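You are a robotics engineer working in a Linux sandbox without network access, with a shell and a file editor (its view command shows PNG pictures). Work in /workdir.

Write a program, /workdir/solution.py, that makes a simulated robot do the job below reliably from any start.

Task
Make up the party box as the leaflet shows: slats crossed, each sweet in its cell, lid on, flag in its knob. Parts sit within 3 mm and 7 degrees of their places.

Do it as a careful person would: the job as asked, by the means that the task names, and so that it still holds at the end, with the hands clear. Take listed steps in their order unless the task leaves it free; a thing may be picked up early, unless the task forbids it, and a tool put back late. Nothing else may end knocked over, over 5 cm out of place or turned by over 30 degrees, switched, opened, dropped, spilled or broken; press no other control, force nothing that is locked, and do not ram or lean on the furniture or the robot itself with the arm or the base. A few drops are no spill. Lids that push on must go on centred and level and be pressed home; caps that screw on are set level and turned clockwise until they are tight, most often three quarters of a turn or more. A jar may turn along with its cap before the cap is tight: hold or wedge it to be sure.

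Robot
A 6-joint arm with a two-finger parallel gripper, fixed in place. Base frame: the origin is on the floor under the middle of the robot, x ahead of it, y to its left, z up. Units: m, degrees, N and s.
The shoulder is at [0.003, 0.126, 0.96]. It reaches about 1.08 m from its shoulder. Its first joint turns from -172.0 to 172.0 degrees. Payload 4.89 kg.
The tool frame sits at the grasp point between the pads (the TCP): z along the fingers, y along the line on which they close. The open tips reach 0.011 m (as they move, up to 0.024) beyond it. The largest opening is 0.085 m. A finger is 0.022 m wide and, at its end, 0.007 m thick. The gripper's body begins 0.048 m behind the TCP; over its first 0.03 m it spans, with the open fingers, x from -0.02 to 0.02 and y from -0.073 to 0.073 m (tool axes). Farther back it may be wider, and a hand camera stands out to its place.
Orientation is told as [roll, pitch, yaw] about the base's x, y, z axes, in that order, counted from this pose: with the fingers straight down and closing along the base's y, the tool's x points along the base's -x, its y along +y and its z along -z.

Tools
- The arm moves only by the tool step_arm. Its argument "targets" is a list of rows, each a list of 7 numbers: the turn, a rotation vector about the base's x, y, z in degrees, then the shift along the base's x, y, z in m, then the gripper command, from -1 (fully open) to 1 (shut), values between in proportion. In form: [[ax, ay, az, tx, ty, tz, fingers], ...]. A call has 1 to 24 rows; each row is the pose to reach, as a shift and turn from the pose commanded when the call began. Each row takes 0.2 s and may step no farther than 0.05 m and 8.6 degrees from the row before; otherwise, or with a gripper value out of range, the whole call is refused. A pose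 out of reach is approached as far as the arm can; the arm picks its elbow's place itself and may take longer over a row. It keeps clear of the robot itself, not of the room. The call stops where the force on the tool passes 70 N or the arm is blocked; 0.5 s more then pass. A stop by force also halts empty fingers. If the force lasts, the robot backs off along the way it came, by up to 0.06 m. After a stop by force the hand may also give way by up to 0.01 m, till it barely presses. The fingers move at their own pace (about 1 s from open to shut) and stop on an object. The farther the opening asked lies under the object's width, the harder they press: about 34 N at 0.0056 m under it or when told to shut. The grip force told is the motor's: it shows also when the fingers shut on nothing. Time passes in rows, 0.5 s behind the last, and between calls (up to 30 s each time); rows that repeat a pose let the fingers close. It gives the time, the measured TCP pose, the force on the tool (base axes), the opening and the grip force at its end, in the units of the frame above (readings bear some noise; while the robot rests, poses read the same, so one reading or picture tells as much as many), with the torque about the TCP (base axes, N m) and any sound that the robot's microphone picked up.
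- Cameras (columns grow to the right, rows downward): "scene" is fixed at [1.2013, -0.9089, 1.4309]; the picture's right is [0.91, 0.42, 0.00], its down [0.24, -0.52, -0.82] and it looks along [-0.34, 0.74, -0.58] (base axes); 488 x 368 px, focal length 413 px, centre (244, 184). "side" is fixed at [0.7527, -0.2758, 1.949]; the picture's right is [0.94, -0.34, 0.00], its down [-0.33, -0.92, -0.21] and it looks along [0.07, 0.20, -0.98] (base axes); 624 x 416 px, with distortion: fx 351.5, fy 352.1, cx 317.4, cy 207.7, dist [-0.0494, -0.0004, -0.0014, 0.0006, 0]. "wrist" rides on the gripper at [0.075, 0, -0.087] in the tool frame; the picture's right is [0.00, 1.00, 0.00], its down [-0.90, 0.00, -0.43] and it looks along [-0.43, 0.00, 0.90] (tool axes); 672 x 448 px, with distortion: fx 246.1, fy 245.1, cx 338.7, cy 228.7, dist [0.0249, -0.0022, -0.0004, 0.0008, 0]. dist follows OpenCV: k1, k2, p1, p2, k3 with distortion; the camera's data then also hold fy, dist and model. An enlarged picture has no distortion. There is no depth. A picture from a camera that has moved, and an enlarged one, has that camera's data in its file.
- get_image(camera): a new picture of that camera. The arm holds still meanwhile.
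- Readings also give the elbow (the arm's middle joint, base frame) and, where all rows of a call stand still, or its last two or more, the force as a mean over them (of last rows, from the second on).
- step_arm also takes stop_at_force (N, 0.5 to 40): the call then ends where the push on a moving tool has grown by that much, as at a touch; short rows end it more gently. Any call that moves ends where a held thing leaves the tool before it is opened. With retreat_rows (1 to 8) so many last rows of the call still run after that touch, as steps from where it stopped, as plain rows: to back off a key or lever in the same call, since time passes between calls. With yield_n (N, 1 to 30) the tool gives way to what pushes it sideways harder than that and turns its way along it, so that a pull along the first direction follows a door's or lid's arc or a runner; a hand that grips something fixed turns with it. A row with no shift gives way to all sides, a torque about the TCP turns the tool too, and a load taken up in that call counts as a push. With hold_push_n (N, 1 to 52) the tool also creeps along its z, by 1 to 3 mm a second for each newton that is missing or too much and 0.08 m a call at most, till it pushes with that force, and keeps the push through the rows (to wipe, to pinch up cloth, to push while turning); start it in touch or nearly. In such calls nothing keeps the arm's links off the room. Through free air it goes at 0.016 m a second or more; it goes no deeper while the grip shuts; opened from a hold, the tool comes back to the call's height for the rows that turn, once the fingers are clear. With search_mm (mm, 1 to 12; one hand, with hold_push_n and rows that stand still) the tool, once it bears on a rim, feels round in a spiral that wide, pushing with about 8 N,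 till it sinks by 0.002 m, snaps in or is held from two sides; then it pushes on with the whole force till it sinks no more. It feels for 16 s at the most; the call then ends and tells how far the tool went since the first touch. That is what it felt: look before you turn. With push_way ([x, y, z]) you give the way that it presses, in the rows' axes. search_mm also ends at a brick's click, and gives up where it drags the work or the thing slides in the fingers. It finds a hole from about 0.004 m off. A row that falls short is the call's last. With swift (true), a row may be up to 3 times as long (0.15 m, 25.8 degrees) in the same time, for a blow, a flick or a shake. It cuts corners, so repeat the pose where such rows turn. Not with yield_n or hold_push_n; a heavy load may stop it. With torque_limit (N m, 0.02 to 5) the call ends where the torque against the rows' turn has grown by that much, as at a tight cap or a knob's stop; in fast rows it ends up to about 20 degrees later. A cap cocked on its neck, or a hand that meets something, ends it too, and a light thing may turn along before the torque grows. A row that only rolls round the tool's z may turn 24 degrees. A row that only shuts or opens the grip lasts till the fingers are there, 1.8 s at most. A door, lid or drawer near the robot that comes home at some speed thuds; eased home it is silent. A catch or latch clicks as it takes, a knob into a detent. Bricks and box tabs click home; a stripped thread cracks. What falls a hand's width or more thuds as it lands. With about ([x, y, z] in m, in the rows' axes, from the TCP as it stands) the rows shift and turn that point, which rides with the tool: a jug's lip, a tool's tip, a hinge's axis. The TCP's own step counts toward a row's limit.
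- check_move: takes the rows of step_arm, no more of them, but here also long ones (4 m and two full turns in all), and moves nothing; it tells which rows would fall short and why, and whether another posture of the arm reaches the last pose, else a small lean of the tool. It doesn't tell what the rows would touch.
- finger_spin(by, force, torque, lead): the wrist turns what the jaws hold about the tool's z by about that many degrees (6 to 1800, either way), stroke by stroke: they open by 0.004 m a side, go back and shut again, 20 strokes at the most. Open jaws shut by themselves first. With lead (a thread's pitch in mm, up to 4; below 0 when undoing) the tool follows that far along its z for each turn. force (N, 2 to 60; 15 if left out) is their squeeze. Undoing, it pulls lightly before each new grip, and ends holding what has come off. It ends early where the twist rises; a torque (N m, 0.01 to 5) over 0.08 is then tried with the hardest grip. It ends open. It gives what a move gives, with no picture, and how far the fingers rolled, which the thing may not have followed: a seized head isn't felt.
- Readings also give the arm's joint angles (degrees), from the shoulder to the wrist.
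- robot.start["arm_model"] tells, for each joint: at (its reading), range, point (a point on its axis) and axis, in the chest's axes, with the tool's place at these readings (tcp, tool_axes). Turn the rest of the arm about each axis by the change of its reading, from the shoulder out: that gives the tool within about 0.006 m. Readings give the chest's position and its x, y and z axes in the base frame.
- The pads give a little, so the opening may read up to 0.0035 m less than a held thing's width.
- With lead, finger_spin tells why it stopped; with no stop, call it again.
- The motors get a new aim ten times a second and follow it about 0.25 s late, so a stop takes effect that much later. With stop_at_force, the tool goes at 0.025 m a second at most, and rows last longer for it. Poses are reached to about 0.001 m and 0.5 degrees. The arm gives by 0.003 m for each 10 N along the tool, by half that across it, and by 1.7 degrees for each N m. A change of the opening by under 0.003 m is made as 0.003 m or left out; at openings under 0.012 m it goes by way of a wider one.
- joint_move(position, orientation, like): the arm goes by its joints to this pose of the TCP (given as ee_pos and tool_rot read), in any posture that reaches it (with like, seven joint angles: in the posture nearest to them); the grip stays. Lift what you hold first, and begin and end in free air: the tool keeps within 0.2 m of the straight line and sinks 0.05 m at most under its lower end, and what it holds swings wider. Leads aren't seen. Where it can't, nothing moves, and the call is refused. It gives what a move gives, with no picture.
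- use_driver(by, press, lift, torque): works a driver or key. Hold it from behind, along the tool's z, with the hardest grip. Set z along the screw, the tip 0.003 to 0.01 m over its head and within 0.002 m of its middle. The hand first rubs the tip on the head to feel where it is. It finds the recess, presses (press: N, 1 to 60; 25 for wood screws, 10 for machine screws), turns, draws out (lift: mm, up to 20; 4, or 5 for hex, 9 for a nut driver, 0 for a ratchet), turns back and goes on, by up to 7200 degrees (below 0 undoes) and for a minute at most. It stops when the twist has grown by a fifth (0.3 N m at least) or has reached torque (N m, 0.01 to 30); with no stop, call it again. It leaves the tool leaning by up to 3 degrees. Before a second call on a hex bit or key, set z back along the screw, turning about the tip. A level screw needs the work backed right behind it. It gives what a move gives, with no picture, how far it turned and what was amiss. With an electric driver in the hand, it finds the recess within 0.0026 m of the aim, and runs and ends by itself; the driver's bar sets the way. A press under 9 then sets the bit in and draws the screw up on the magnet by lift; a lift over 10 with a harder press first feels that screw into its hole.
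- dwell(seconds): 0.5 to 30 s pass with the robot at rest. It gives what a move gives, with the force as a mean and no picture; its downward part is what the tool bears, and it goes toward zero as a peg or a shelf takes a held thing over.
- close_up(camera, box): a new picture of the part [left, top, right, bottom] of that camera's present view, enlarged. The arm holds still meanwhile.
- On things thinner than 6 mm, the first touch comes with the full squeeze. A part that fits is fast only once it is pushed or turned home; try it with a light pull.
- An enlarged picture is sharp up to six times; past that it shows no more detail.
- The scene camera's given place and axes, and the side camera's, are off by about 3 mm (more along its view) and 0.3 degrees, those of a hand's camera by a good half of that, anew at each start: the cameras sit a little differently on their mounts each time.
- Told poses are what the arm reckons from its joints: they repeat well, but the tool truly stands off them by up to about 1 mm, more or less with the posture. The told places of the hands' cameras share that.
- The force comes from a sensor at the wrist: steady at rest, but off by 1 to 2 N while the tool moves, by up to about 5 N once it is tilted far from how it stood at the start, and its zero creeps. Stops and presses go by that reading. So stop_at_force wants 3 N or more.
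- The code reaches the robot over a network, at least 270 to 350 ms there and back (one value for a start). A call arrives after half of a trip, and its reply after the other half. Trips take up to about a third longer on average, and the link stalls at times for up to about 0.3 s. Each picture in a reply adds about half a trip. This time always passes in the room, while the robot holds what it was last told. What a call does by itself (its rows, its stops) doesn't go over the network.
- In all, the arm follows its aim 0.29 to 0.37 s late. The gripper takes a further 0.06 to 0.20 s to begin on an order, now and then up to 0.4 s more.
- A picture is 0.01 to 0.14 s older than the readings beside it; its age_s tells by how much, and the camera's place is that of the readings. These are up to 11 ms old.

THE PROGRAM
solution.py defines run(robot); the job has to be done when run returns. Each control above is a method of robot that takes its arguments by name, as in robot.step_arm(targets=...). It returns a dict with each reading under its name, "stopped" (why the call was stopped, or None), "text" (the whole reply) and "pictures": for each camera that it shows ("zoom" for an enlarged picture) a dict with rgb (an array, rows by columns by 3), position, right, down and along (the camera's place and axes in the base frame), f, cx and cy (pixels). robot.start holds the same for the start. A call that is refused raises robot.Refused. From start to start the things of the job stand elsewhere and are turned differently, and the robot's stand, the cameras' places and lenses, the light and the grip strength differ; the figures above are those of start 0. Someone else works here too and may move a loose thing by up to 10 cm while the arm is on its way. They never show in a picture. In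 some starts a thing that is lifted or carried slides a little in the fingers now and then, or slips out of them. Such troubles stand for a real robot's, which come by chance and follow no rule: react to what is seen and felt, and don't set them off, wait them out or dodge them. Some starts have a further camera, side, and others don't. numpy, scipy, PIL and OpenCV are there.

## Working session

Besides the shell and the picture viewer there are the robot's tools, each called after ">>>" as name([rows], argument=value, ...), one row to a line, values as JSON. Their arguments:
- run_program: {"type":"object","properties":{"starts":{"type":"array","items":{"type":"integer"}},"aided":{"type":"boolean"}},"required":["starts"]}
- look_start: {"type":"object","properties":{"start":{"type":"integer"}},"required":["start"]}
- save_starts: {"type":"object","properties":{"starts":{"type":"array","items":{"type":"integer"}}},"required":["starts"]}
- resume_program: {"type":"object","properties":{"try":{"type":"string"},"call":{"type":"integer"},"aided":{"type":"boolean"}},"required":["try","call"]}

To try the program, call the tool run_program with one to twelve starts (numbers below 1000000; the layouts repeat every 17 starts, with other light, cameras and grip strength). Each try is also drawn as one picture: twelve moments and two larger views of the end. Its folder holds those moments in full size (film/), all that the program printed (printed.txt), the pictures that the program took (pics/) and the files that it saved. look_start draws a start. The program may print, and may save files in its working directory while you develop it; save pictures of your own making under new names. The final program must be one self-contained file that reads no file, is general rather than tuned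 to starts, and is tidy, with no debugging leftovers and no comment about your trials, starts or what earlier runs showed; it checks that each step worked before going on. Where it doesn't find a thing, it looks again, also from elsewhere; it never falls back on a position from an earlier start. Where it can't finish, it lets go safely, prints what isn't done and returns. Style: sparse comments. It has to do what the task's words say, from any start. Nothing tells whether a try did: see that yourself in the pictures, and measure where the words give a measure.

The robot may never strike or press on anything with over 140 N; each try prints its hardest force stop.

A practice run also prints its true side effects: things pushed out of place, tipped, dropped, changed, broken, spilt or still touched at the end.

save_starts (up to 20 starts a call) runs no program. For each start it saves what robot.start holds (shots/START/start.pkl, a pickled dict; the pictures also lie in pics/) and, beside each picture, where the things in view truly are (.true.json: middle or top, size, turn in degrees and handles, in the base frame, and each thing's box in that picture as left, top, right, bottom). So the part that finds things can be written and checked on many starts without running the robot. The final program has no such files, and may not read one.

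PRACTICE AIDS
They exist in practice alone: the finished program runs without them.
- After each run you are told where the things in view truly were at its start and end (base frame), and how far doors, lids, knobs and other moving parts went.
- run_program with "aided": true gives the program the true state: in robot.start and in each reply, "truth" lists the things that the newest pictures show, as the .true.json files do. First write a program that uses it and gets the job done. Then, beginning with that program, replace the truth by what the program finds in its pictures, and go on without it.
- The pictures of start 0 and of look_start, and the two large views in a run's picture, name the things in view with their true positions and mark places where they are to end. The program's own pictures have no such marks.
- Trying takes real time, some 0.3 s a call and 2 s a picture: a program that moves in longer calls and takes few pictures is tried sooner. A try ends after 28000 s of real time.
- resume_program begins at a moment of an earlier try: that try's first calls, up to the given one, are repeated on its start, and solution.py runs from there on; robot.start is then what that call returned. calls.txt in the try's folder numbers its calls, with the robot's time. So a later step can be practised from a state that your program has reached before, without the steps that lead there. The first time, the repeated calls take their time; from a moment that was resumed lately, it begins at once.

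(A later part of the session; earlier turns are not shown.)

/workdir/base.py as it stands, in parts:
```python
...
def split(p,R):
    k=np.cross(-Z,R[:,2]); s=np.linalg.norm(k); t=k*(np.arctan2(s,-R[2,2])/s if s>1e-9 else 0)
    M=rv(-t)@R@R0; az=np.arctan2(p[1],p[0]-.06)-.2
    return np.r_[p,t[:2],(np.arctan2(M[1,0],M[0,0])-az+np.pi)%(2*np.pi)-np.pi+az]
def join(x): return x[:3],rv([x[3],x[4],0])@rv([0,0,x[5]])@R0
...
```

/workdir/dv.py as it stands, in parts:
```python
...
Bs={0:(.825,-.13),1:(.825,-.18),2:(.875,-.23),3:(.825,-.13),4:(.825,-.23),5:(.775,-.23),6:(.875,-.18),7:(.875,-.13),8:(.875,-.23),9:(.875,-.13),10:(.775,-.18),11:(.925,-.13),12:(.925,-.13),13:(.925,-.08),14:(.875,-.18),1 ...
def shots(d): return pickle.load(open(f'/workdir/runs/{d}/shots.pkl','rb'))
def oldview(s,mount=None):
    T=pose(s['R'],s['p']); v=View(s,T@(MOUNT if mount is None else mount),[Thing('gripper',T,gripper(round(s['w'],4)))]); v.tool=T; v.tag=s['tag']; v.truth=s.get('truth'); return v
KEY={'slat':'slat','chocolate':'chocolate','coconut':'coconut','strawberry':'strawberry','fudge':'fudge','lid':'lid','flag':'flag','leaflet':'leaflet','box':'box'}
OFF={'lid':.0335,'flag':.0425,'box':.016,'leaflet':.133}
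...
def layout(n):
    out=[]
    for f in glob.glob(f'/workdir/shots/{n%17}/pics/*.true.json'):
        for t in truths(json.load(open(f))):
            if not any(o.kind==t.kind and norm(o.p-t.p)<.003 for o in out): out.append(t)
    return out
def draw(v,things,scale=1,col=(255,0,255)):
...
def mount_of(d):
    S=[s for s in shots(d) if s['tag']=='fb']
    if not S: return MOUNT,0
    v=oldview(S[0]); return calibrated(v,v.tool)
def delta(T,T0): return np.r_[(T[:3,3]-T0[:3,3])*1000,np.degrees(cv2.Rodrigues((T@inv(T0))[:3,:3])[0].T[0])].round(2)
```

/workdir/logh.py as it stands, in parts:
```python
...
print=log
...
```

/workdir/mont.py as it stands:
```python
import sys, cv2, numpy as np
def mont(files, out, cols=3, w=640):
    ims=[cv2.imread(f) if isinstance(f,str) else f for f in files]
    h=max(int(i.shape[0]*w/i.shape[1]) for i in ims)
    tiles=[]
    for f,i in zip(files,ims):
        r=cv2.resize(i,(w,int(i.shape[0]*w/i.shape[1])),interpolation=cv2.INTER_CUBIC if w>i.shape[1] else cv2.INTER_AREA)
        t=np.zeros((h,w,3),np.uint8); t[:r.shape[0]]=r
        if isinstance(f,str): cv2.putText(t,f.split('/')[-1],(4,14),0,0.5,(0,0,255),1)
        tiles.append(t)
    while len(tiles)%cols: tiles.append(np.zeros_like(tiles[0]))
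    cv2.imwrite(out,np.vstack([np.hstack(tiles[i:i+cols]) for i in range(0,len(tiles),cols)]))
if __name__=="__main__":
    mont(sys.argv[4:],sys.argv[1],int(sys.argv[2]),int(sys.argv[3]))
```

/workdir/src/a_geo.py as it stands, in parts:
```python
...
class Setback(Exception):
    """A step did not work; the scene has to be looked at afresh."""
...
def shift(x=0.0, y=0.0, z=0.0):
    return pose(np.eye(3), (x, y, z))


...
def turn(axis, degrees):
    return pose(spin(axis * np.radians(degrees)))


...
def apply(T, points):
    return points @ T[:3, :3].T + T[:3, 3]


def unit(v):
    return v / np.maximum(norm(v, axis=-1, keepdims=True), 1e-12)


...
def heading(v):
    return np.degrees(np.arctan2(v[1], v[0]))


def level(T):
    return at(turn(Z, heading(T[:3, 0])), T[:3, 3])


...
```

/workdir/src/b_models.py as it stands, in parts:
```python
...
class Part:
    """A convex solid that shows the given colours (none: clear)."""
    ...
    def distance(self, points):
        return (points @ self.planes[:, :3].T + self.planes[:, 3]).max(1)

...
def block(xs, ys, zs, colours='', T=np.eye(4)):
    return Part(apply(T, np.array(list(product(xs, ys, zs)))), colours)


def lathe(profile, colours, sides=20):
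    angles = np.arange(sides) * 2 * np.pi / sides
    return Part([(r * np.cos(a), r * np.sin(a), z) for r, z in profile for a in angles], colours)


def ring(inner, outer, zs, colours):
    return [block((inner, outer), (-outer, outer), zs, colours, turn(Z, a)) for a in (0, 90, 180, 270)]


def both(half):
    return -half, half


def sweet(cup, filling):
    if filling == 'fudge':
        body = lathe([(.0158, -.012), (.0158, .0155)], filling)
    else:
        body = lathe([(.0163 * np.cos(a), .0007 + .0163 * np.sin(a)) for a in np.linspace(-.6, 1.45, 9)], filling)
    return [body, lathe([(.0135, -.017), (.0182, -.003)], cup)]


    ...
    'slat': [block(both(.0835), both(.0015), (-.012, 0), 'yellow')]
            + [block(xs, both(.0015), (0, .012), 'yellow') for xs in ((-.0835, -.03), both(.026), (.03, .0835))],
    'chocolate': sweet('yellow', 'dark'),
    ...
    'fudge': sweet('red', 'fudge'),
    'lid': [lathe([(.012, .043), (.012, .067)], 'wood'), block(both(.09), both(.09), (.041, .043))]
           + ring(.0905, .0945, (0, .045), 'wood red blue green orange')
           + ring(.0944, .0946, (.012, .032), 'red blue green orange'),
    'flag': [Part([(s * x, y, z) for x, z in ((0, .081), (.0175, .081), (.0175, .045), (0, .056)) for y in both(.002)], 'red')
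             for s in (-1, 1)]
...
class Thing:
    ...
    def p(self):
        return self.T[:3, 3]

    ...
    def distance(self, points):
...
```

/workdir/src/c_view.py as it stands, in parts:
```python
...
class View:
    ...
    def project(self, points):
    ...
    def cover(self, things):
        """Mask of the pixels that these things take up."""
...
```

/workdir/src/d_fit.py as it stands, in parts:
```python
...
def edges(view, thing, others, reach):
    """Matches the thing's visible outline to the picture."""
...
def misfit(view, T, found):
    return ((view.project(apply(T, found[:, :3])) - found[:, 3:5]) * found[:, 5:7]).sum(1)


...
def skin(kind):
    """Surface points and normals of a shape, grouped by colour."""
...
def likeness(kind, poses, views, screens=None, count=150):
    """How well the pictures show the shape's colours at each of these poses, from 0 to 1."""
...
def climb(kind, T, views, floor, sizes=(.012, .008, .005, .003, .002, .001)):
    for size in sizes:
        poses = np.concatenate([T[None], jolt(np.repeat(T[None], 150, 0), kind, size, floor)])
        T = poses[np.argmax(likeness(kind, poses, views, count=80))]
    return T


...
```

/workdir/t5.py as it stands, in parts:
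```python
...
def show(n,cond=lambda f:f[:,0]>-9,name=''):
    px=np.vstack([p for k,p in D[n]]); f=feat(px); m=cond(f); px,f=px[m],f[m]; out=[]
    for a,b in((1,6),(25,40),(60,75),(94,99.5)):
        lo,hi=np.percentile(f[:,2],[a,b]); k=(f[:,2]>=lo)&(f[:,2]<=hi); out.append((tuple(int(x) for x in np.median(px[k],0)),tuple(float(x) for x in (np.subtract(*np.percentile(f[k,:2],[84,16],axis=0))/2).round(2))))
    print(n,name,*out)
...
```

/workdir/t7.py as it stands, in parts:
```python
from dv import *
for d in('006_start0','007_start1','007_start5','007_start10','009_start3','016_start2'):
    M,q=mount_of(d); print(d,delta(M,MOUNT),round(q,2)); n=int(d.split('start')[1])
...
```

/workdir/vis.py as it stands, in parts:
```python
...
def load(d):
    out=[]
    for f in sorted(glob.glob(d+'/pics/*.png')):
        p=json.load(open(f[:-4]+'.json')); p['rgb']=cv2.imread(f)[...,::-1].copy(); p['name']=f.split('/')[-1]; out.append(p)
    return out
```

```bash
cd /workdir; cat > t8.py <<'E'
from dv import *
M,_=mount_of('009_start3'); S=shots('005_start3'); L=layout(3); ims=[]
def report(t,V):
    F=[];
    for v in V:
        f=edges(v,t,[],5); f=f[f[:,7]>0]; r=-misfit(v,t.T,f)*norm(apply(t.T,f[:,:3])-v.eye,axis=1)/v.f[0]*1000; F.append(np.c_[f[:,:3]*1000,r])
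    F=np.vstack(F); zs=np.round(F[:,2]/3)*3
    print('   ',' '.join(f'z{z:.0f}/r{np.median(np.hypot(*F[zs==z,:2].T)):.0f}:{np.median(F[zs==z,3]):+.2f}' for z in np.unique(zs) if (zs==z).sum()>4))
for i,k in((1,'fudge'),(2,'coconut'),(3,'strawberry'),(4,'chocolate'),(5,'chocolate')):
    v=oldview(S[i],M); c=[t for t in L if t.kind==k]; t=min(c,key=lambda t:norm(v.project(t.p)-v.size/2)); T0=t.T.copy()
    fit(t,[v],slack=(.004,.004,.0002,0,0,0),reaches=(30,15,8,4,3)); print(k,delta(t.T,T0),round(t.match,2)); report(t,[v]); ims.append(draw(v,[t]))
t=[t for t in L if t.kind=='flag'][0]; V=[oldview(S[i],M) for i in(9,10,11,12,13)]; T0=t.T.copy(); fit(t,V,reaches=(40,30,15,8,4,3)); print('flag',delta(t.T,T0),t.match); report(t,V); ims+=[draw(v,[t]) for v in V if not v.dist.any()][:2]
t=[t for t in L if t.kind=='lid'][0]; V=[oldview(S[i],M) for i in range(14,20)]; T0=t.T.copy(); fit(t,V,slack=(.004,.004,.0002,0,0,3),reaches=(20,15,8,4,3)); print('lid',delta(t.T,T0),t.match); report(t,V); ims+=[draw(V[i],[t]) for i in(0,3)]
mont(ims,'v/a.png',3,500)
E
python3 t8.py
```

```text
fudge [ 0.47 -1.84  0.45  0.    0.    0.  ] 0.54
    z-18/r13:+0.05 z-6/r17:-0.35 z-3/r18:+0.06 z6/r16:-0.71 z12/r16:-0.25 z15/r16:+0.21
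coconut [-0.19 -1.06 -0.28  0.    0.    0.  ] 0.45
    z-18/r13:-0.06 z-15/r14:+0.03 z-12/r15:+0.46 z-9/r16:+0.58 z-6/r17:+0.75 z-3/r18:+0.75 z3/r16:-0.76 z12/r12:-0.77 z15/r7:-0.71
strawberry [ 0.7   1.16 -0.11  0.    0.    0.  ] 0.27
    z-3/r18:+0.40 z3/r16:-0.30 z9/r14:-0.60 z12/r13:-0.27 z15/r10:+0.00
chocolate [-0.47 -0.93 -0.08  0.    0.    0.  ] 0.46
    z-18/r13:+0.01 z-15/r14:-0.13 z-12/r15:-0.15 z-9/r16:-0.42 z-6/r17:+0.68 z-3/r18:+0.38 z15/r6:-0.95
chocolate [ 0.34 -2.33 -0.52  0.    0.    0.  ] 0.51
    z-18/r13:+0.02 z-15/r14:-0.40 z-12/r15:-0.26 z-9/r16:-0.19 z-6/r17:-0.13 z-3/r18:-0.51 z-0/r16:+0.09 z12/r12:-0.38 z15/r8:-0.56
flag [ 2.12  2.83  0.94  3.24 -2.64 -0.33] 0.5827356741779047
    z0/r2:-1.20 z15/r2:+0.06 z18/r2:+0.04 z27/r2:+0.04 z30/r2:+0.05 z33/r2:+0.03 z36/r2:+0.02 z39/r2:+0.03 z42/r2:+0.02 z45/r17:+0.01 z48/r14:+0.05 z51/r9:+0.07 z54/r18:+0.10 z57/r18:-0.37 z60/r18:-0.37 z63/r18:-0.42 z66/r18:-0.03 z69/r18:-0.25 z72/r18:-0.25 z75/r18:-0.04 z78/r18:-0.26 z81/r11:-0.07 z84/r12:-0.02
lid [ 0.41 -0.61  1.27  0.    0.    0.11] 0.46866117761578474
    z0/r100:-0.54 z9/r134:-0.29 z12/r110:+0.62 z15/r134:-0.42 z18/r134:-0.37 z21/r134:-0.25 z27/r134:-1.11 z30/r134:-0.08 z36/r134:-0.25 z42/r12:-0.46 z45/r102:-2.01 z48/r12:+0.09 z51/r12:+0.09 z54/r12:+0.12 z57/r12:+0.10 z60/r12:+0.13 z63/r12:+0.04 z66/r12:+0.05
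```

View /workdir/v/a.png

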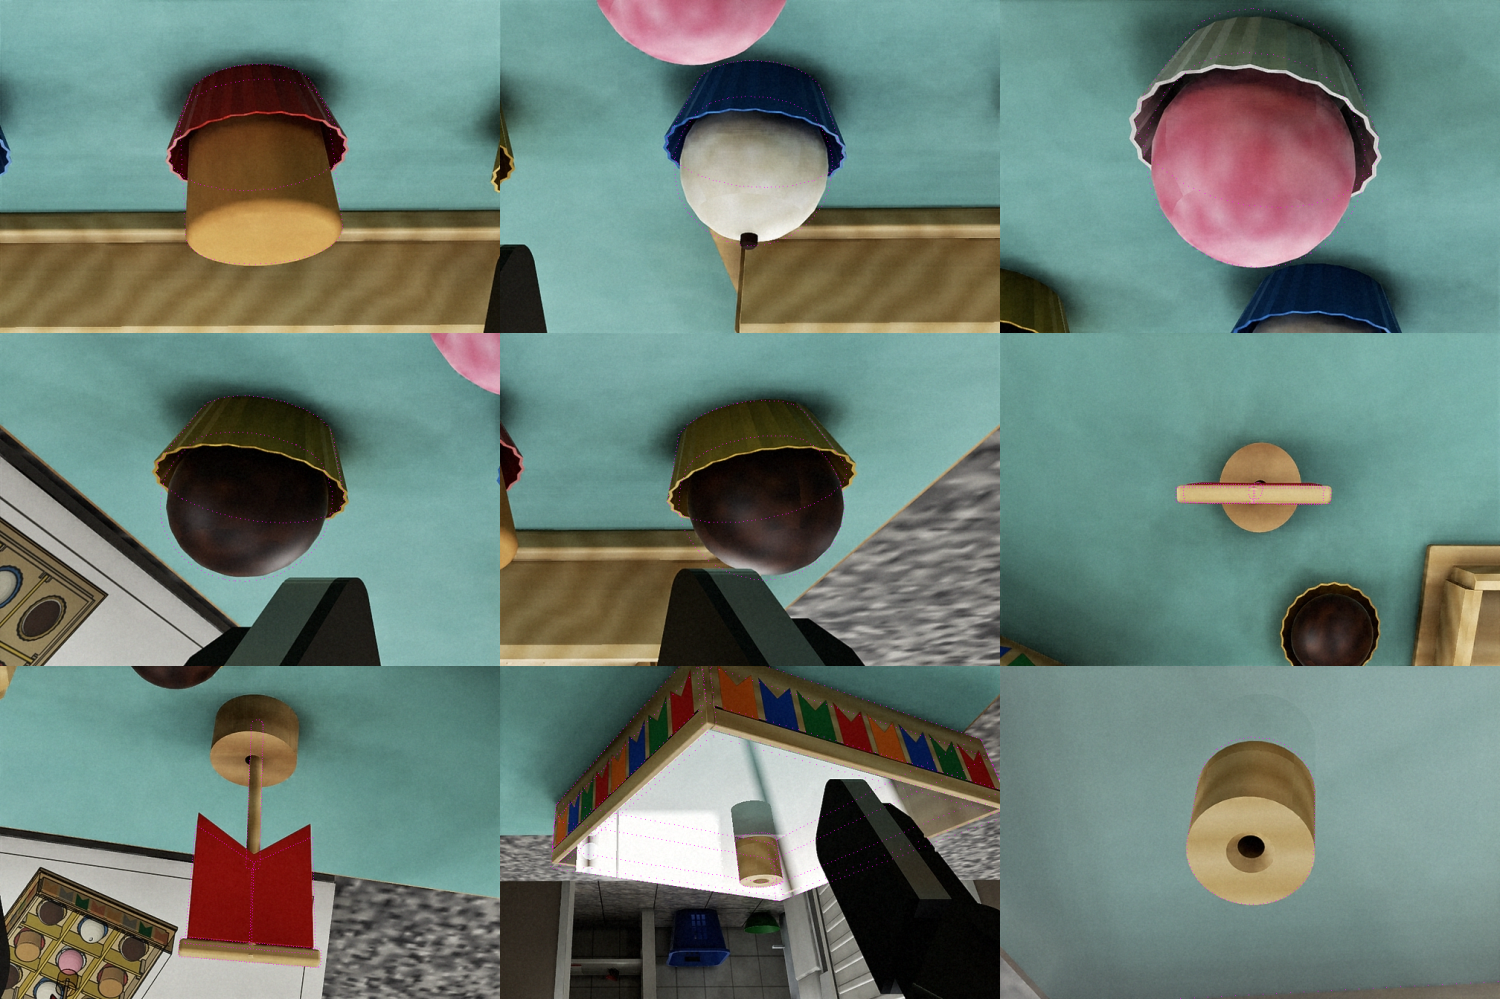

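```bash
cd /workdir; python3 - <<'E'
s=open('src/b_models.py').read()
s=s.replace("lathe([(.0158, -.012), (.0158, .0155)], filling)","lathe([(.0154, -.012), (.0154, .0155)], filling)")
s=s.replace("(.0163 * np.cos(a), .0007 + .0163 * np.sin(a))","(.0158 * np.cos(a), .0006 + .0158 * np.sin(a))")
s=s.replace("(.0182, -.003)","(.0186, -.003)").replace(".0175, .0",".0172, .0")
s=s.replace("""[lathe([(.012, .043), (.012, .067)], 'wood'), block(both(.09), both(.09), (.041, .043))]
           + ring(.0905, .0945, (0, .045), 'wood red blue green orange')
           + ring(.0944, .0946, (.012, .032), 'red blue green orange'),""","""[lathe([(.012, .043), (.012, .067)], 'wood'), block(both(.094), both(.094), (.041, .043))]
           + ring(.0905, .094, (0, .042), 'wood red blue green orange')
           + ring(.0939, .0941, (.014, .030), 'red blue green orange'),""")
open('src/b_models.py','w').write(s)
E
cat > t9.py <<'E'
from dv import *
M,_=mount_of('009_start3'); S=shots('005_start3'); S9=shots('009_start3'); L=layout(3); ims=[]
t=[t for t in L if t.kind=='lid'][0]; V=[oldview(S[i],M) for i in range(14,20)]+[oldview(S9[17],M)]; T0=t.T.copy(); fit(t,V,slack=(.004,.004,.002,0,0,3),reaches=(15,8,4,3)); print('lid',delta(t.T,T0),t.match)
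for v in V:
    f=edges(v,t,[],6); f=f[f[:,7]>0]; r=-misfit(v,t.T,f)*norm(apply(t.T,f[:,:3])-v.eye,axis=1)/v.f[0]*1000
    key=np.c_[np.round(abs(f[:,:2]).max(1)*2000)/2,np.round(f[:,2]*1000)]
    print('  ',[(tuple(map(float,k)),round(float(np.median(r[(key==k).all(1)])),1)) for k in np.unique(key,axis=0) if (key==k).all(1).sum()>15 and k[0]>20])
ims+=[draw(V[i],[t],2)[:896] for i in(2,6)]
sl=sorted([t for t in L if t.kind=='slat'],key=lambda t:t.p[1]); print([t.tilt for t in sl])
for i,j in((1,0),(5,1),(9,2),(13,3)):
    v=oldview(S9[i],M); t=sl[j]; T0=t.T.copy(); fit(t,[v],sl[j:],slack=(.004,.004,.0005,2,0,2),reaches=(15,8,4,3)); print('slat',delta(t.T,T0),t.match)
ims+=[draw(oldview(S9[1],M),sl,2),draw(oldview(S9[20],M),[],2)]
mont(ims,'v/a.png',2,800)
E
python3 t9.py
```

```text
lid [ 0.01 -0.08  1.66  0.    0.    0.21] 0.5623244304031383
   [((90.5, 42.0), -0.6), ((94.0, 0.0), 0.3)]
   []
   [((90.5, 0.0), -3.8), ((90.5, 42.0), 0.3), ((94.0, 0.0), 0.0), ((94.0, 14.0), 0.9), ((94.0, 42.0), 0.5)]
   []
   [((90.5, 0.0), -1.8), ((94.0, 42.0), -1.0)]
   []
   [((90.5, 0.0), -1.6), ((94.0, 42.0), -0.0)]
[np.float64(0.0), np.float64(0.0), np.float64(180.0), np.float64(180.0)]
slat [ 0.48 -0.42  0.11 -0.13 -0.   -0.04] 0.8230410111151708
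slat [ 0.57 -0.57  0.39 -0.02  0.   -0.03] 0.8495625050096809
slat [ 0.14 -0.11  0.23  0.11  0.   -0.07] 0.866035256270835
slat [-0.08  0.19  0.35  0.43  0.   -0.01] 0.8608626289526753
```

View /workdir/v/a.png

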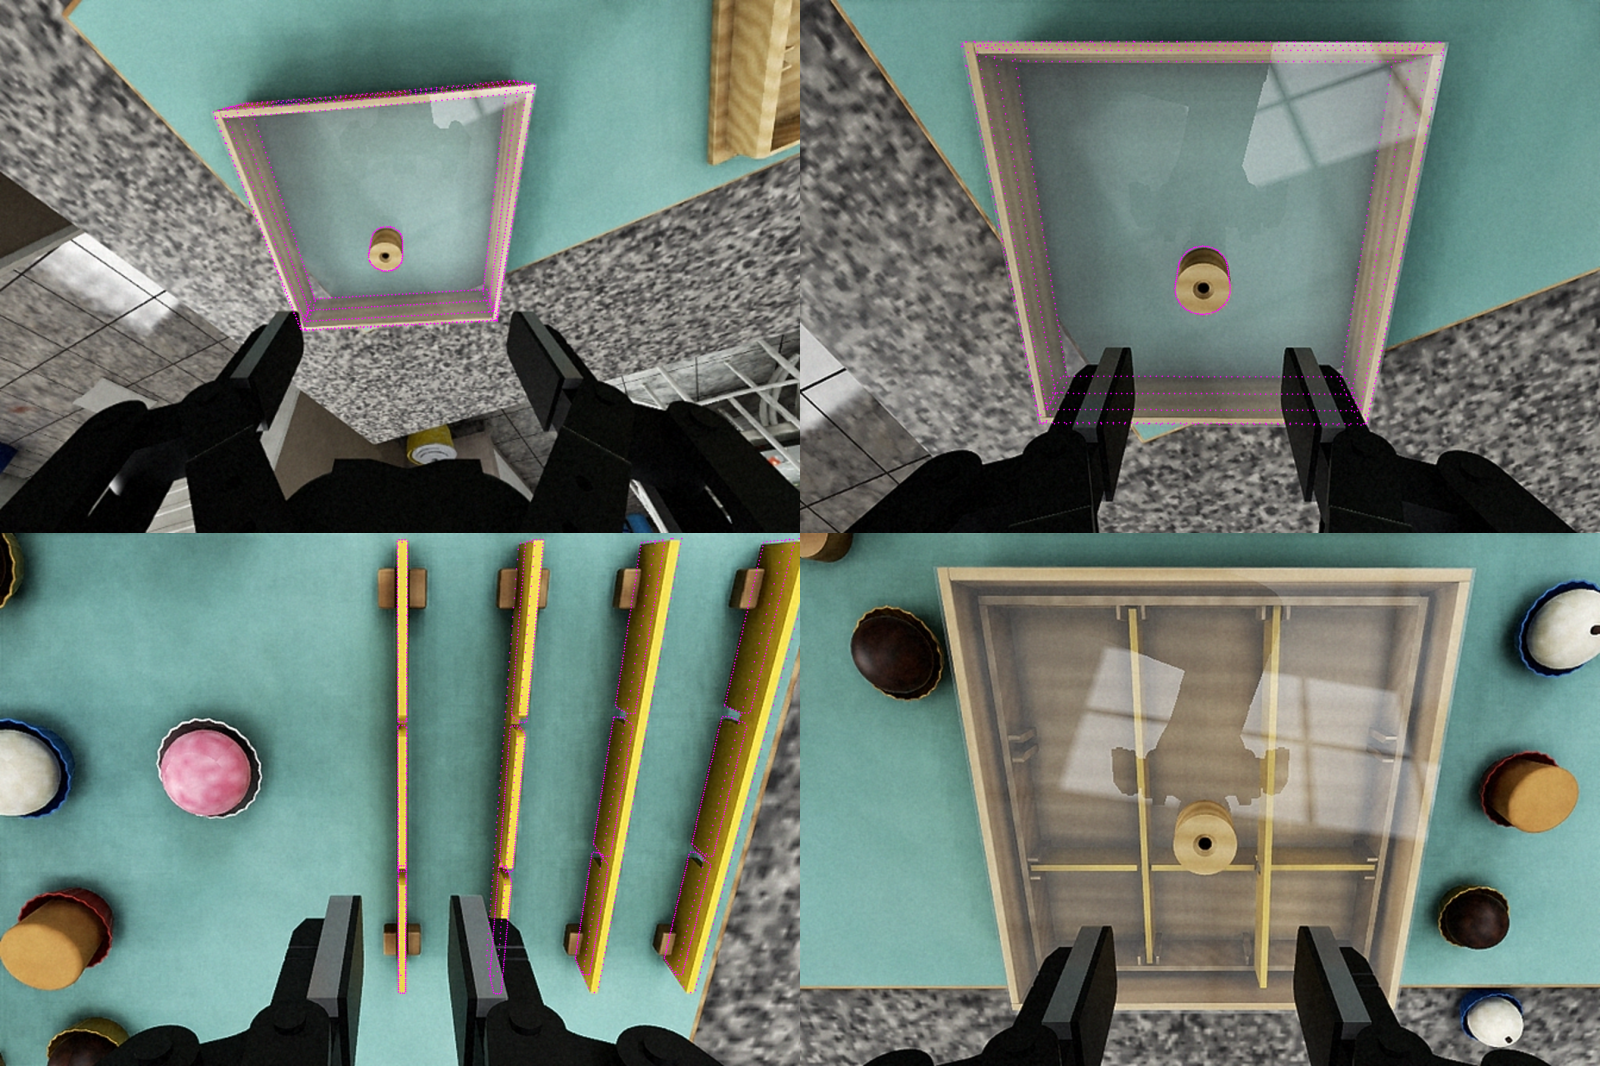

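```bash
cd /workdir; python3 - <<'E'
s=open('src/b_models.py').read()
s=s.replace("[lathe([(.012, .043), (.012, .067)], 'wood'), block(both(.094), both(.094), (.041, .043))]","[lathe([(.012, .0445), (.012, .0675)], 'wood'), block(both(.094), both(.094), (.042, .0445))]")
s=s.replace("(0, .042), 'wood red","(0, .043), 'wood red")
s=s.replace("""+ [block(xs, both(.0015), (0, .012), 'yellow') for xs in ((-.0835, -.03), both(.026), (.03, .0835))],""","""+ [block(xs, both(.0015), (0, .012), 'yellow') for xs in ((-.0835, -.0302), both(.0258), (.0302, .0835))],""")
open('src/b_models.py','w').write(s)
E
cat > src/e_world.py <<'E'
# ---------------------------------------------------------------- what lies where

CELLS = {'chocolate': [(1, 1), (1, -1), (-1, 1), (-1, -1)], 'coconut': [(1, 0), (-1, 0)],
         'strawberry': [(0, 0)], 'fudge': [(0, 1), (0, -1)]}
FLOOR = .0055
SEATS = [('slat', shift(x, 0, FLOOR + .012) @ turn(Z, 90)) for x in (.028, -.028)] \
    + [('slat', shift(0, y, FLOOR + .012) @ turn(X, 180)) for y in (.028, -.028)] \
    + [(kind, shift(.056 * i, .056 * j, FLOOR + .017)) for kind in CELLS for i, j in CELLS[kind]] \
    + [('lid', shift(0, 0, FLOOR)), ('flag', shift(0, 0, .0545) @ turn(Z, 90))]
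COUNTS = {'leaflet': 1, 'box': 1, 'lid': 1, 'flag': 1, 'slat': 4, **{kind: len(CELLS[kind]) for kind in CELLS}}
RESTS = {'slat': (0, 0, 0, 90, 90, 60, 120), 'flag': (0, 90), **{kind: (0, 0, 70, 108) for kind in CELLS}}
TABLE_GUESS = .74
SURE = .3


def search(kind, views, floor, inside, masks, seeds):
    """Likely poses: pins the shape to pixels of its colours in the ways it can rest, then climbs from the best."""
    poses = []
    for view, mask in zip(views, masks):
        for colours, rows in skin(kind):
            pixels = np.argwhere((view.map(colours) > .6) & (view.open > mask))[:, ::-1]
            if not len(pixels):
                continue
            count = 12000 // len(views)
            rays = view.rays(pixels[RNG.integers(len(pixels), size=3 * count)])
            rays = rays[(rays[:, 2] < 0) & inside(view.eye + rays * (floor(view.eye[None]) + .02 - view.eye[2]) / rays[:, 2:])][:count]
            count = len(rays)
            if not count:
                continue
            T = np.tile(np.eye(4), (count, 1, 1))
            turns = np.c_[RNG.choice(RESTS.get(kind, [0]), count), RNG.uniform(0, 360, count)]
            T[:, :3, :3] = Rotation.from_euler('xz', turns, degrees=True).as_matrix()
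            pins = np.einsum('nij,nj->ni', T[:, :3, :3], rows[RNG.integers(len(rows), size=count), :3])
            height = -(T[:, 2, :3] @ Thing(kind, T[0]).corners.T).min(1)
            if kind in RESTS or kind == 'lid':
                height += RNG.uniform(0, .04, count) * (RNG.random(count) < .3)
            for _ in range(3):
                z = floor(T[:, :3, 3]) + height + pins[:, 2]
                T[:, :3, 3] = view.eye + rays * ((z - view.eye[2]) / rays[:, 2])[:, None] - pins
            poses.append(T)
    if not poses:
        return []
    poses = np.concatenate(poses)
    poses = poses[np.argsort(-likeness(kind, poses, views, count=24))[:600]]
    poses = poses[np.argsort(-likeness(kind, poses, views))]
    found = []
    while len(poses) and len(found) < seeds:
        found.append(climb(kind, poses[0], views, floor))
        apart = [norm(poses[:, :3, 3] - T[:3, 3], axis=1) > .015 for T in (poses[0], found[-1])]
        poses = poses[apart[0] & apart[1]]
    return found


def overlap(thing, other, gap):
    points = np.vstack([rows[:60, :3] for _, rows in skin(thing.kind)])
    return np.mean(other.distance(apply(thing.T, points)) < gap)


def notched(slat, views):
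    """Turns the slat's frame so that z points out of its notches; tells how clearly they show."""
    points = apply(slat.T, np.array([(x, 0, z) for z in both(.0075) for x in both(.028)]))
    evidence = 0.0
    for view in views:
        cell = view.cell(view.project(points))
        sight = abs(unit(points[:2] - view.eye) @ slat.T[:3, :3])
        weight = np.clip(3 * sight[:, 1] - sight[:, 0] - .5, 0, 1) * view.open[cell][:2] * view.open[cell][2:]
        yellow = view.map(('yellow',))[cell]
        evidence += weight @ (yellow[:2] - yellow[2:])
    if evidence < 0:
        slat.T = slat.T @ turn(X, 180)
    return abs(evidence)


class World:
    def __init__(self, scene):
        """Finds the board in the fixed camera's picture."""
        self.things, self.fixed = [], []
        guesses = search('board', [scene], lambda p: np.full(len(p), TABLE_GUESS), lambda p: norm(p[:, :2], axis=1) < 1.4, [0], 4)
        boards = [fit(Thing('board', level(T)), [scene], slack=(.02, .02, .005, 0, 0, 5)) for T in guesses]
        self.board = max(boards, key=lambda b: b.match, default=None)
        if self.board is None or self.board.match < SURE:
            raise Setback('the board is not in sight')
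        if self.board.T[:2, 0] @ self.board.p[:2] < 0:
            self.board.T = self.board.T @ turn(Z, 180)

    @property
    def table(self):
        return self.board.p[2] - .012

    def all(self, kind):
        return [t for t in self.things if t.kind == kind]

    def one(self, kind):
        return next(iter(self.all(kind)), None)

    def around(self, *without):
        return [t for t in self.things + self.fixed if t not in without]

    def floor(self, points):
        z = np.where((abs(apply(inv(self.board.T), points)[:, :2]) < (.165, .44)).all(1), self.board.p[2], self.table)
        for box in self.all('box'):
            z = np.where((abs(apply(inv(box.T), points)[:, :2]) < .084).all(1), box.p[2] + FLOOR, z)
        return z

    def on_table(self, points):
        return (abs(apply(inv(self.board.T), points)[:, :2] - (.025, 0)) < (.41, .61)).all(1)

    def rise(self, thing):
        """How far the thing's lowest point is above what it would lie on."""
        return apply(thing.T, thing.corners)[:, 2].min() - self.floor(thing.p[None])[0]

    def measure(self, thing, views, reaches=(6, 4, 2, 2)):
        """Fits the pose freely, then again as resting flat if it nearly does."""
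        others, kind = self.around(thing), thing.kind
        if kind not in ('box', 'leaflet'):
            fit(thing, views, others, reaches=reaches)
        if kind == 'slat':
            thing.notches = notched(thing, views)
        upright = kind in ('box', 'leaflet') or thing.tilt < {'lid': 2.5, 'slat': -1, 'flag': -1}.get(kind, 16)
        if upright:
            thing.T = level(thing.T)
        resting = kind in ('box', 'leaflet') or kind in CELLS and abs(self.rise(thing)) < .007
        if resting:
            thing.T = shift(z=-self.rise(thing) + (self.floor(thing.p[None])[0] - self.board.p[2]) * -(kind == 'box')) @ thing.T
        if upright or resting:
            tilt = 0 if upright else 8
            fit(thing, views, others, (.01, .01, .0005 if resting else .005, tilt, tilt, 10), reaches=reaches)
        return thing

    def locate(self, kind, views, guesses, count, inside=None):
        """Up to count things of this kind, the most convincing first."""
        screens = [t for t in self.around() if t.kind in ('leaflet', 'cloth') and t.kind != kind]
        masks = [view.cover(screens) for view in views]
        poses = search(kind, views, self.floor, inside or self.on_table, masks, 2 * count + 5)
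        if kind in ('box', 'leaflet'):
            poses = [level(T) for T in poses]
        found = []
        for thing in sorted((self.measure(Thing(kind, T), views) for T in guesses + poses), key=lambda t: -t.match):
            if thing.match > SURE and self.rise(thing) > -.012 and len(found) < count \
                    and all(overlap(thing, t, .006) < .4 for t in found) and all(overlap(thing, t, 0) < .25 for t in screens):
                found.append(thing)
        return found

    def survey(self, views):
        fit(self.board, views, slack=(.02, .02, .01, 0, 0, 3), reaches=(20, 10, 4, 2))
        if not self.fixed:
            self.fixed += self.cloth(views)
        for kind, count in COUNTS.items():
            guesses = [t.T for t in self.all(kind)] + [box.T @ T for box in self.all('box') for k, T in SEATS if k == kind]
            self.things = [t for t in self.things if t.kind != kind]
            self.things += self.locate(kind, views, guesses, count)
            for box in self.all('box') if kind == 'box' else []:
                box.T = box.T @ turn(Z, 90 * round(heading(box.T[:3, :3].T @ self.board.T[:3, 0]) / 90))

    def cloth(self, views):
        """Bulky yellow things beside the board, as obstacles."""
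        grid = apply(self.board.T, np.stack(np.meshgrid(np.arange(-.4, .45, .01), np.arange(-.6, .61, .01), [.035]), -1)[:, :, 0])
        cells = [view.cell(view.project(grid)) for view in views]
        seen = sum(view.open[cell] for view, cell in zip(views, cells))
        yellow = sum(view.open[cell] * view.map(('yellow',))[cell] for view, cell in zip(views, cells))
        bulk = (yellow > .6 * seen) & (self.floor(grid.reshape(-1, 3)) == self.table).reshape(seen.shape)
        count, labels = cv2.connectedComponents(cv2.morphologyEx(bulk.astype(np.uint8), cv2.MORPH_OPEN, np.ones((5, 5))))
        return [Thing('cloth', np.eye(4), [Part([(x, y, self.table + z) for x, y, _ in grid[labels == k] for z in (0, .11)], 'yellow')])
                for k in range(1, count)]


E
cat >> dv.py <<'E'
def scene_of(d):
    p=json.load(open(f'/workdir/{d}/pics/000_scene.json')); p['rgb']=cv2.imread(f'/workdir/{d}/pics/000_scene.png')[...,::-1].copy(); return View(p)
def compare(W,L,n):
    L=[t for t in L if t.kind!='box']+[Thing('box',shift(*Bs[n%17],.752))]
    for t in W.things:
        c=[o for o in L if o.kind==t.kind]
        o=min(c,key=lambda o:norm(o.p-t.p)) if c else t
        print(f'{t.kind[:5]} {((t.p-o.p)*1000).round(0)} tilt {t.tilt:.0f}/{getattr(o,"true_tilt",0)} m {t.match:.2f}',end=' | ')
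    print()
E
cat > t10.py <<'E'
from dv import *
if 0:
  for n in range(17):
    t0=time.time(); W=World(scene_of(f'shots/{n}')); print(n,delta(W.board.T,shift(Bs[n][0]-.04,Bs[n][1],.752)),round(W.board.match,2),round(time.time()-t0,1))
for d in sys.argv[1:]:
    n=int(d.split('start')[1]); M,_=mount_of(d); V=[oldview(s,M) for s in shots(d) if s['tag']=='over']
    W=World(scene_of('runs/'+d)); t0=time.time(); W.survey(V); print(d,len(V),time.time()-t0,delta(W.board.T,shift(Bs[n][0]-.04,Bs[n][1],.752)),[(f.corners.min(0),f.corners.max(0)) for f in W.fixed]); compare(W,layout(n),n)
E
export OMP_NUM_THREADS=1 OPENBLAS_NUM_THREADS=1; sed 's/^if 0/if 1/' t10.py > t10b.py; python3 t10b.py & python3 t10.py 016_start2 007_start1 007_start5 > v/o.txt; wait; cat v/o.txt
```

```text
016_start2 5 23.824413299560547 [ 2.    0.81 -1.93  0.    0.    0.07] [(array([0.4965, 0.0605, 0.7381]), array([0.6467, 0.2105, 0.8481]))]
leafl [720. 506.  -2.] tilt 0/0 m 0.32 | box [0. 1. 0.] tilt 0/0 m 0.92 | lid [1. 0. 1.] tilt 0/0 m 0.64 | flag [1. 1. 1.] tilt 3/3 m 0.62 | choco [ 1.  1. -2.] tilt 114/108 m 0.55 | choco [ 1. -1. -2.] tilt 0/0 m 0.41 | choco [-2. -0.  2.] tilt 48/0 m 0.37 | choco [-38. 195. -15.] tilt 117/0 m 0.36 | cocon [ 0.  1. -2.] tilt 0/0 m 0.60 | cocon [-0.  0.  1.] tilt 15/0 m 0.53 | straw [ 0.  1. -2.] tilt 0/0 m 0.51 | fudge [-1.  1. -0.] tilt 0/0 m 0.46 | fudge [ 0.  0. -0.] tilt 0/0 m 0.39 | 
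007_start1 3 13.539483308792114 [ 2.71 56.66 -5.28  0.    0.   -0.04] []
leafl [0. 0. 0.] tilt 0/0 m 0.34 | box [ 0.  0. -2.] tilt 0/0 m 0.88 | lid [ 1. -0. -1.] tilt 0/0 m 0.54 | flag [-0.  2.  2.] tilt 4/3 m 0.64 | slat [-1.  1.  0.] tilt 1/0 m 0.86 | slat [-1.  1.  1.] tilt 180/180 m 0.83 | slat [-0.  2.  2.] tilt 166/180 m 0.79 | slat [-0.  0.  1.] tilt 1/0 m 0.75 | choco [-3. -6. 10.] tilt 63/0 m 0.36 | choco [ 0.  1. -2.] tilt 47/0 m 0.36 | choco [ 403. -378.   11.] tilt 130/0 m 0.35 | choco [ 0. -2. -5.] tilt 0/0 m 0.31 | cocon [-213. -251.   13.] tilt 92/0 m 0.35 | fudge [-1. -0.  0.] tilt 26/0 m 0.41 | 
007_start5 3 14.135940790176392 [  3.27 -63.16  -2.15   0.     0.     0.09] []
leafl [0. 0. 0.] tilt 0/0 m 0.32 | box [ 1. -0.  0.] tilt 0/0 m 0.91 | lid [ 1. -0.  1.] tilt 0/0 m 0.65 | flag [2. 7. 0.] tilt 8/3 m 0.71 | slat [ 1.  1. -0.] tilt 1/0 m 0.90 | slat [ 1. -0.  1.] tilt 0/0 m 0.87 | slat [ 1.  1. -2.] tilt 179/180 m 0.84 | slat [1. 0. 0.] tilt 179/180 m 0.82 | choco [ 2.  2. -2.] tilt 0/0 m 0.47 | choco [ 1. -2.  1.] tilt 14/0 m 0.46 | choco [ 230. -479.   39.] tilt 112/108 m 0.38 | choco [ 204. -476.   39.] tilt 126/108 m 0.32 | cocon [ 1.  0. -2.] tilt 0/0 m 0.68 | cocon [1. 1. 1.] tilt 104/108 m 0.51 | straw [ 2.  4. -3.] tilt 114/0 m 0.49 | fudge [ 1.  1. -1.] tilt 0/0 m 0.55 | fudge [ 0.  1. -1.] tilt 0/0 m 0.54 | Traceback (most recent call last):
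  File "/workdir/t10b.py", line 4, in <module>
    t0=time.time(); W=World(scene_of(f'shots/{n}')); print(n,delta(W.board.T,shift(Bs[n][0]-.04,Bs[n][1],.752)),round(W.board.match,2),round(time.time()-t0,1))
                      ~~~~~^^^^^^^^^^^^^^^^^^^^^^^^
  File "core", line 553, in __init__
dv.Setback: the board is not in sight
```

```bash
cd /workdir; cat >> dv.py <<'E'
COLS={n:c[len(c)//2] for n,*c in SHADES[::-1]}; COLS.update(white=(255,255,255),fudge=(255,120,0),dark=(110,0,110),yellow=(255,255,0),red=(255,0,0),blue=(0,0,255),orange=(0,255,255))
def cls(v): return np.clip(sum(v.map((n,))[...,None]*np.array(c[::-1]) for n,c in COLS.items()),0,255).astype(np.uint8)
def crop(v,im,p,size=.035,out=110):
    q=v.project(p); h=int(size*v.f[0]/norm(p-v.eye)*1.1)+2
    if not(0<=q[0]<672 and 0<=q[1]<448): return np.zeros((out,out,3),np.uint8)
    return cv2.resize(cv2.getRectSubPix(im,(2*h,2*h),tuple(map(float,q))),(out,out),interpolation=cv2.INTER_CUBIC)
E
cat > t11.py <<'E'
from dv import *
rows=[]
for d,ids in(('016_start2',(1,4)),('007_start1',(0,)),('007_start5',(1,))):
    n=int(d.split('start')[1]); M,_=mount_of(d); V=[oldview(s,M) for s in shots(d) if s['tag']=='over']
    for i in ids:
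        v=V[i]; L=[t for t in layout(n) if t.kind in CELLS]
        for im in(v.rgb[...,::-1].copy(),cls(v)): rows.append(np.hstack([crop(v,im,t.p) for t in L[:9]]+[np.zeros((110,110,3),np.uint8)]*(9-len(L[:9]))))
A=np.vstack(rows)
V=[oldview(s) for s in shots('016_start2')[:5]]+[oldview(shots('014_start3')[1])]; ims=[]
for v in (V[1],V[3],V[5]):
    g=cv2.GaussianBlur(v.rgb.mean(2).astype(np.float32),(0,0),.8); sd=np.sqrt(np.maximum(cv2.blur(g*g,(7,7))-cv2.blur(g,(7,7))**2,0))/(cv2.blur(g,(7,7))+10); sd=cv2.erode(sd,np.ones((7,7)))
    ims.append(cv2.resize(cv2.cvtColor((np.clip(1.5-sd/.02,0,1)*np.clip((v.map(('white',))-.2)*4,0,1)*255).astype(np.uint8),cv2.COLOR_GRAY2BGR),(440,293)))
B=np.vstack(ims); cv2.imwrite('v/a.png',np.hstack([A[:879],B]))
E
python3 t11.py
```

```text
(no output)
```

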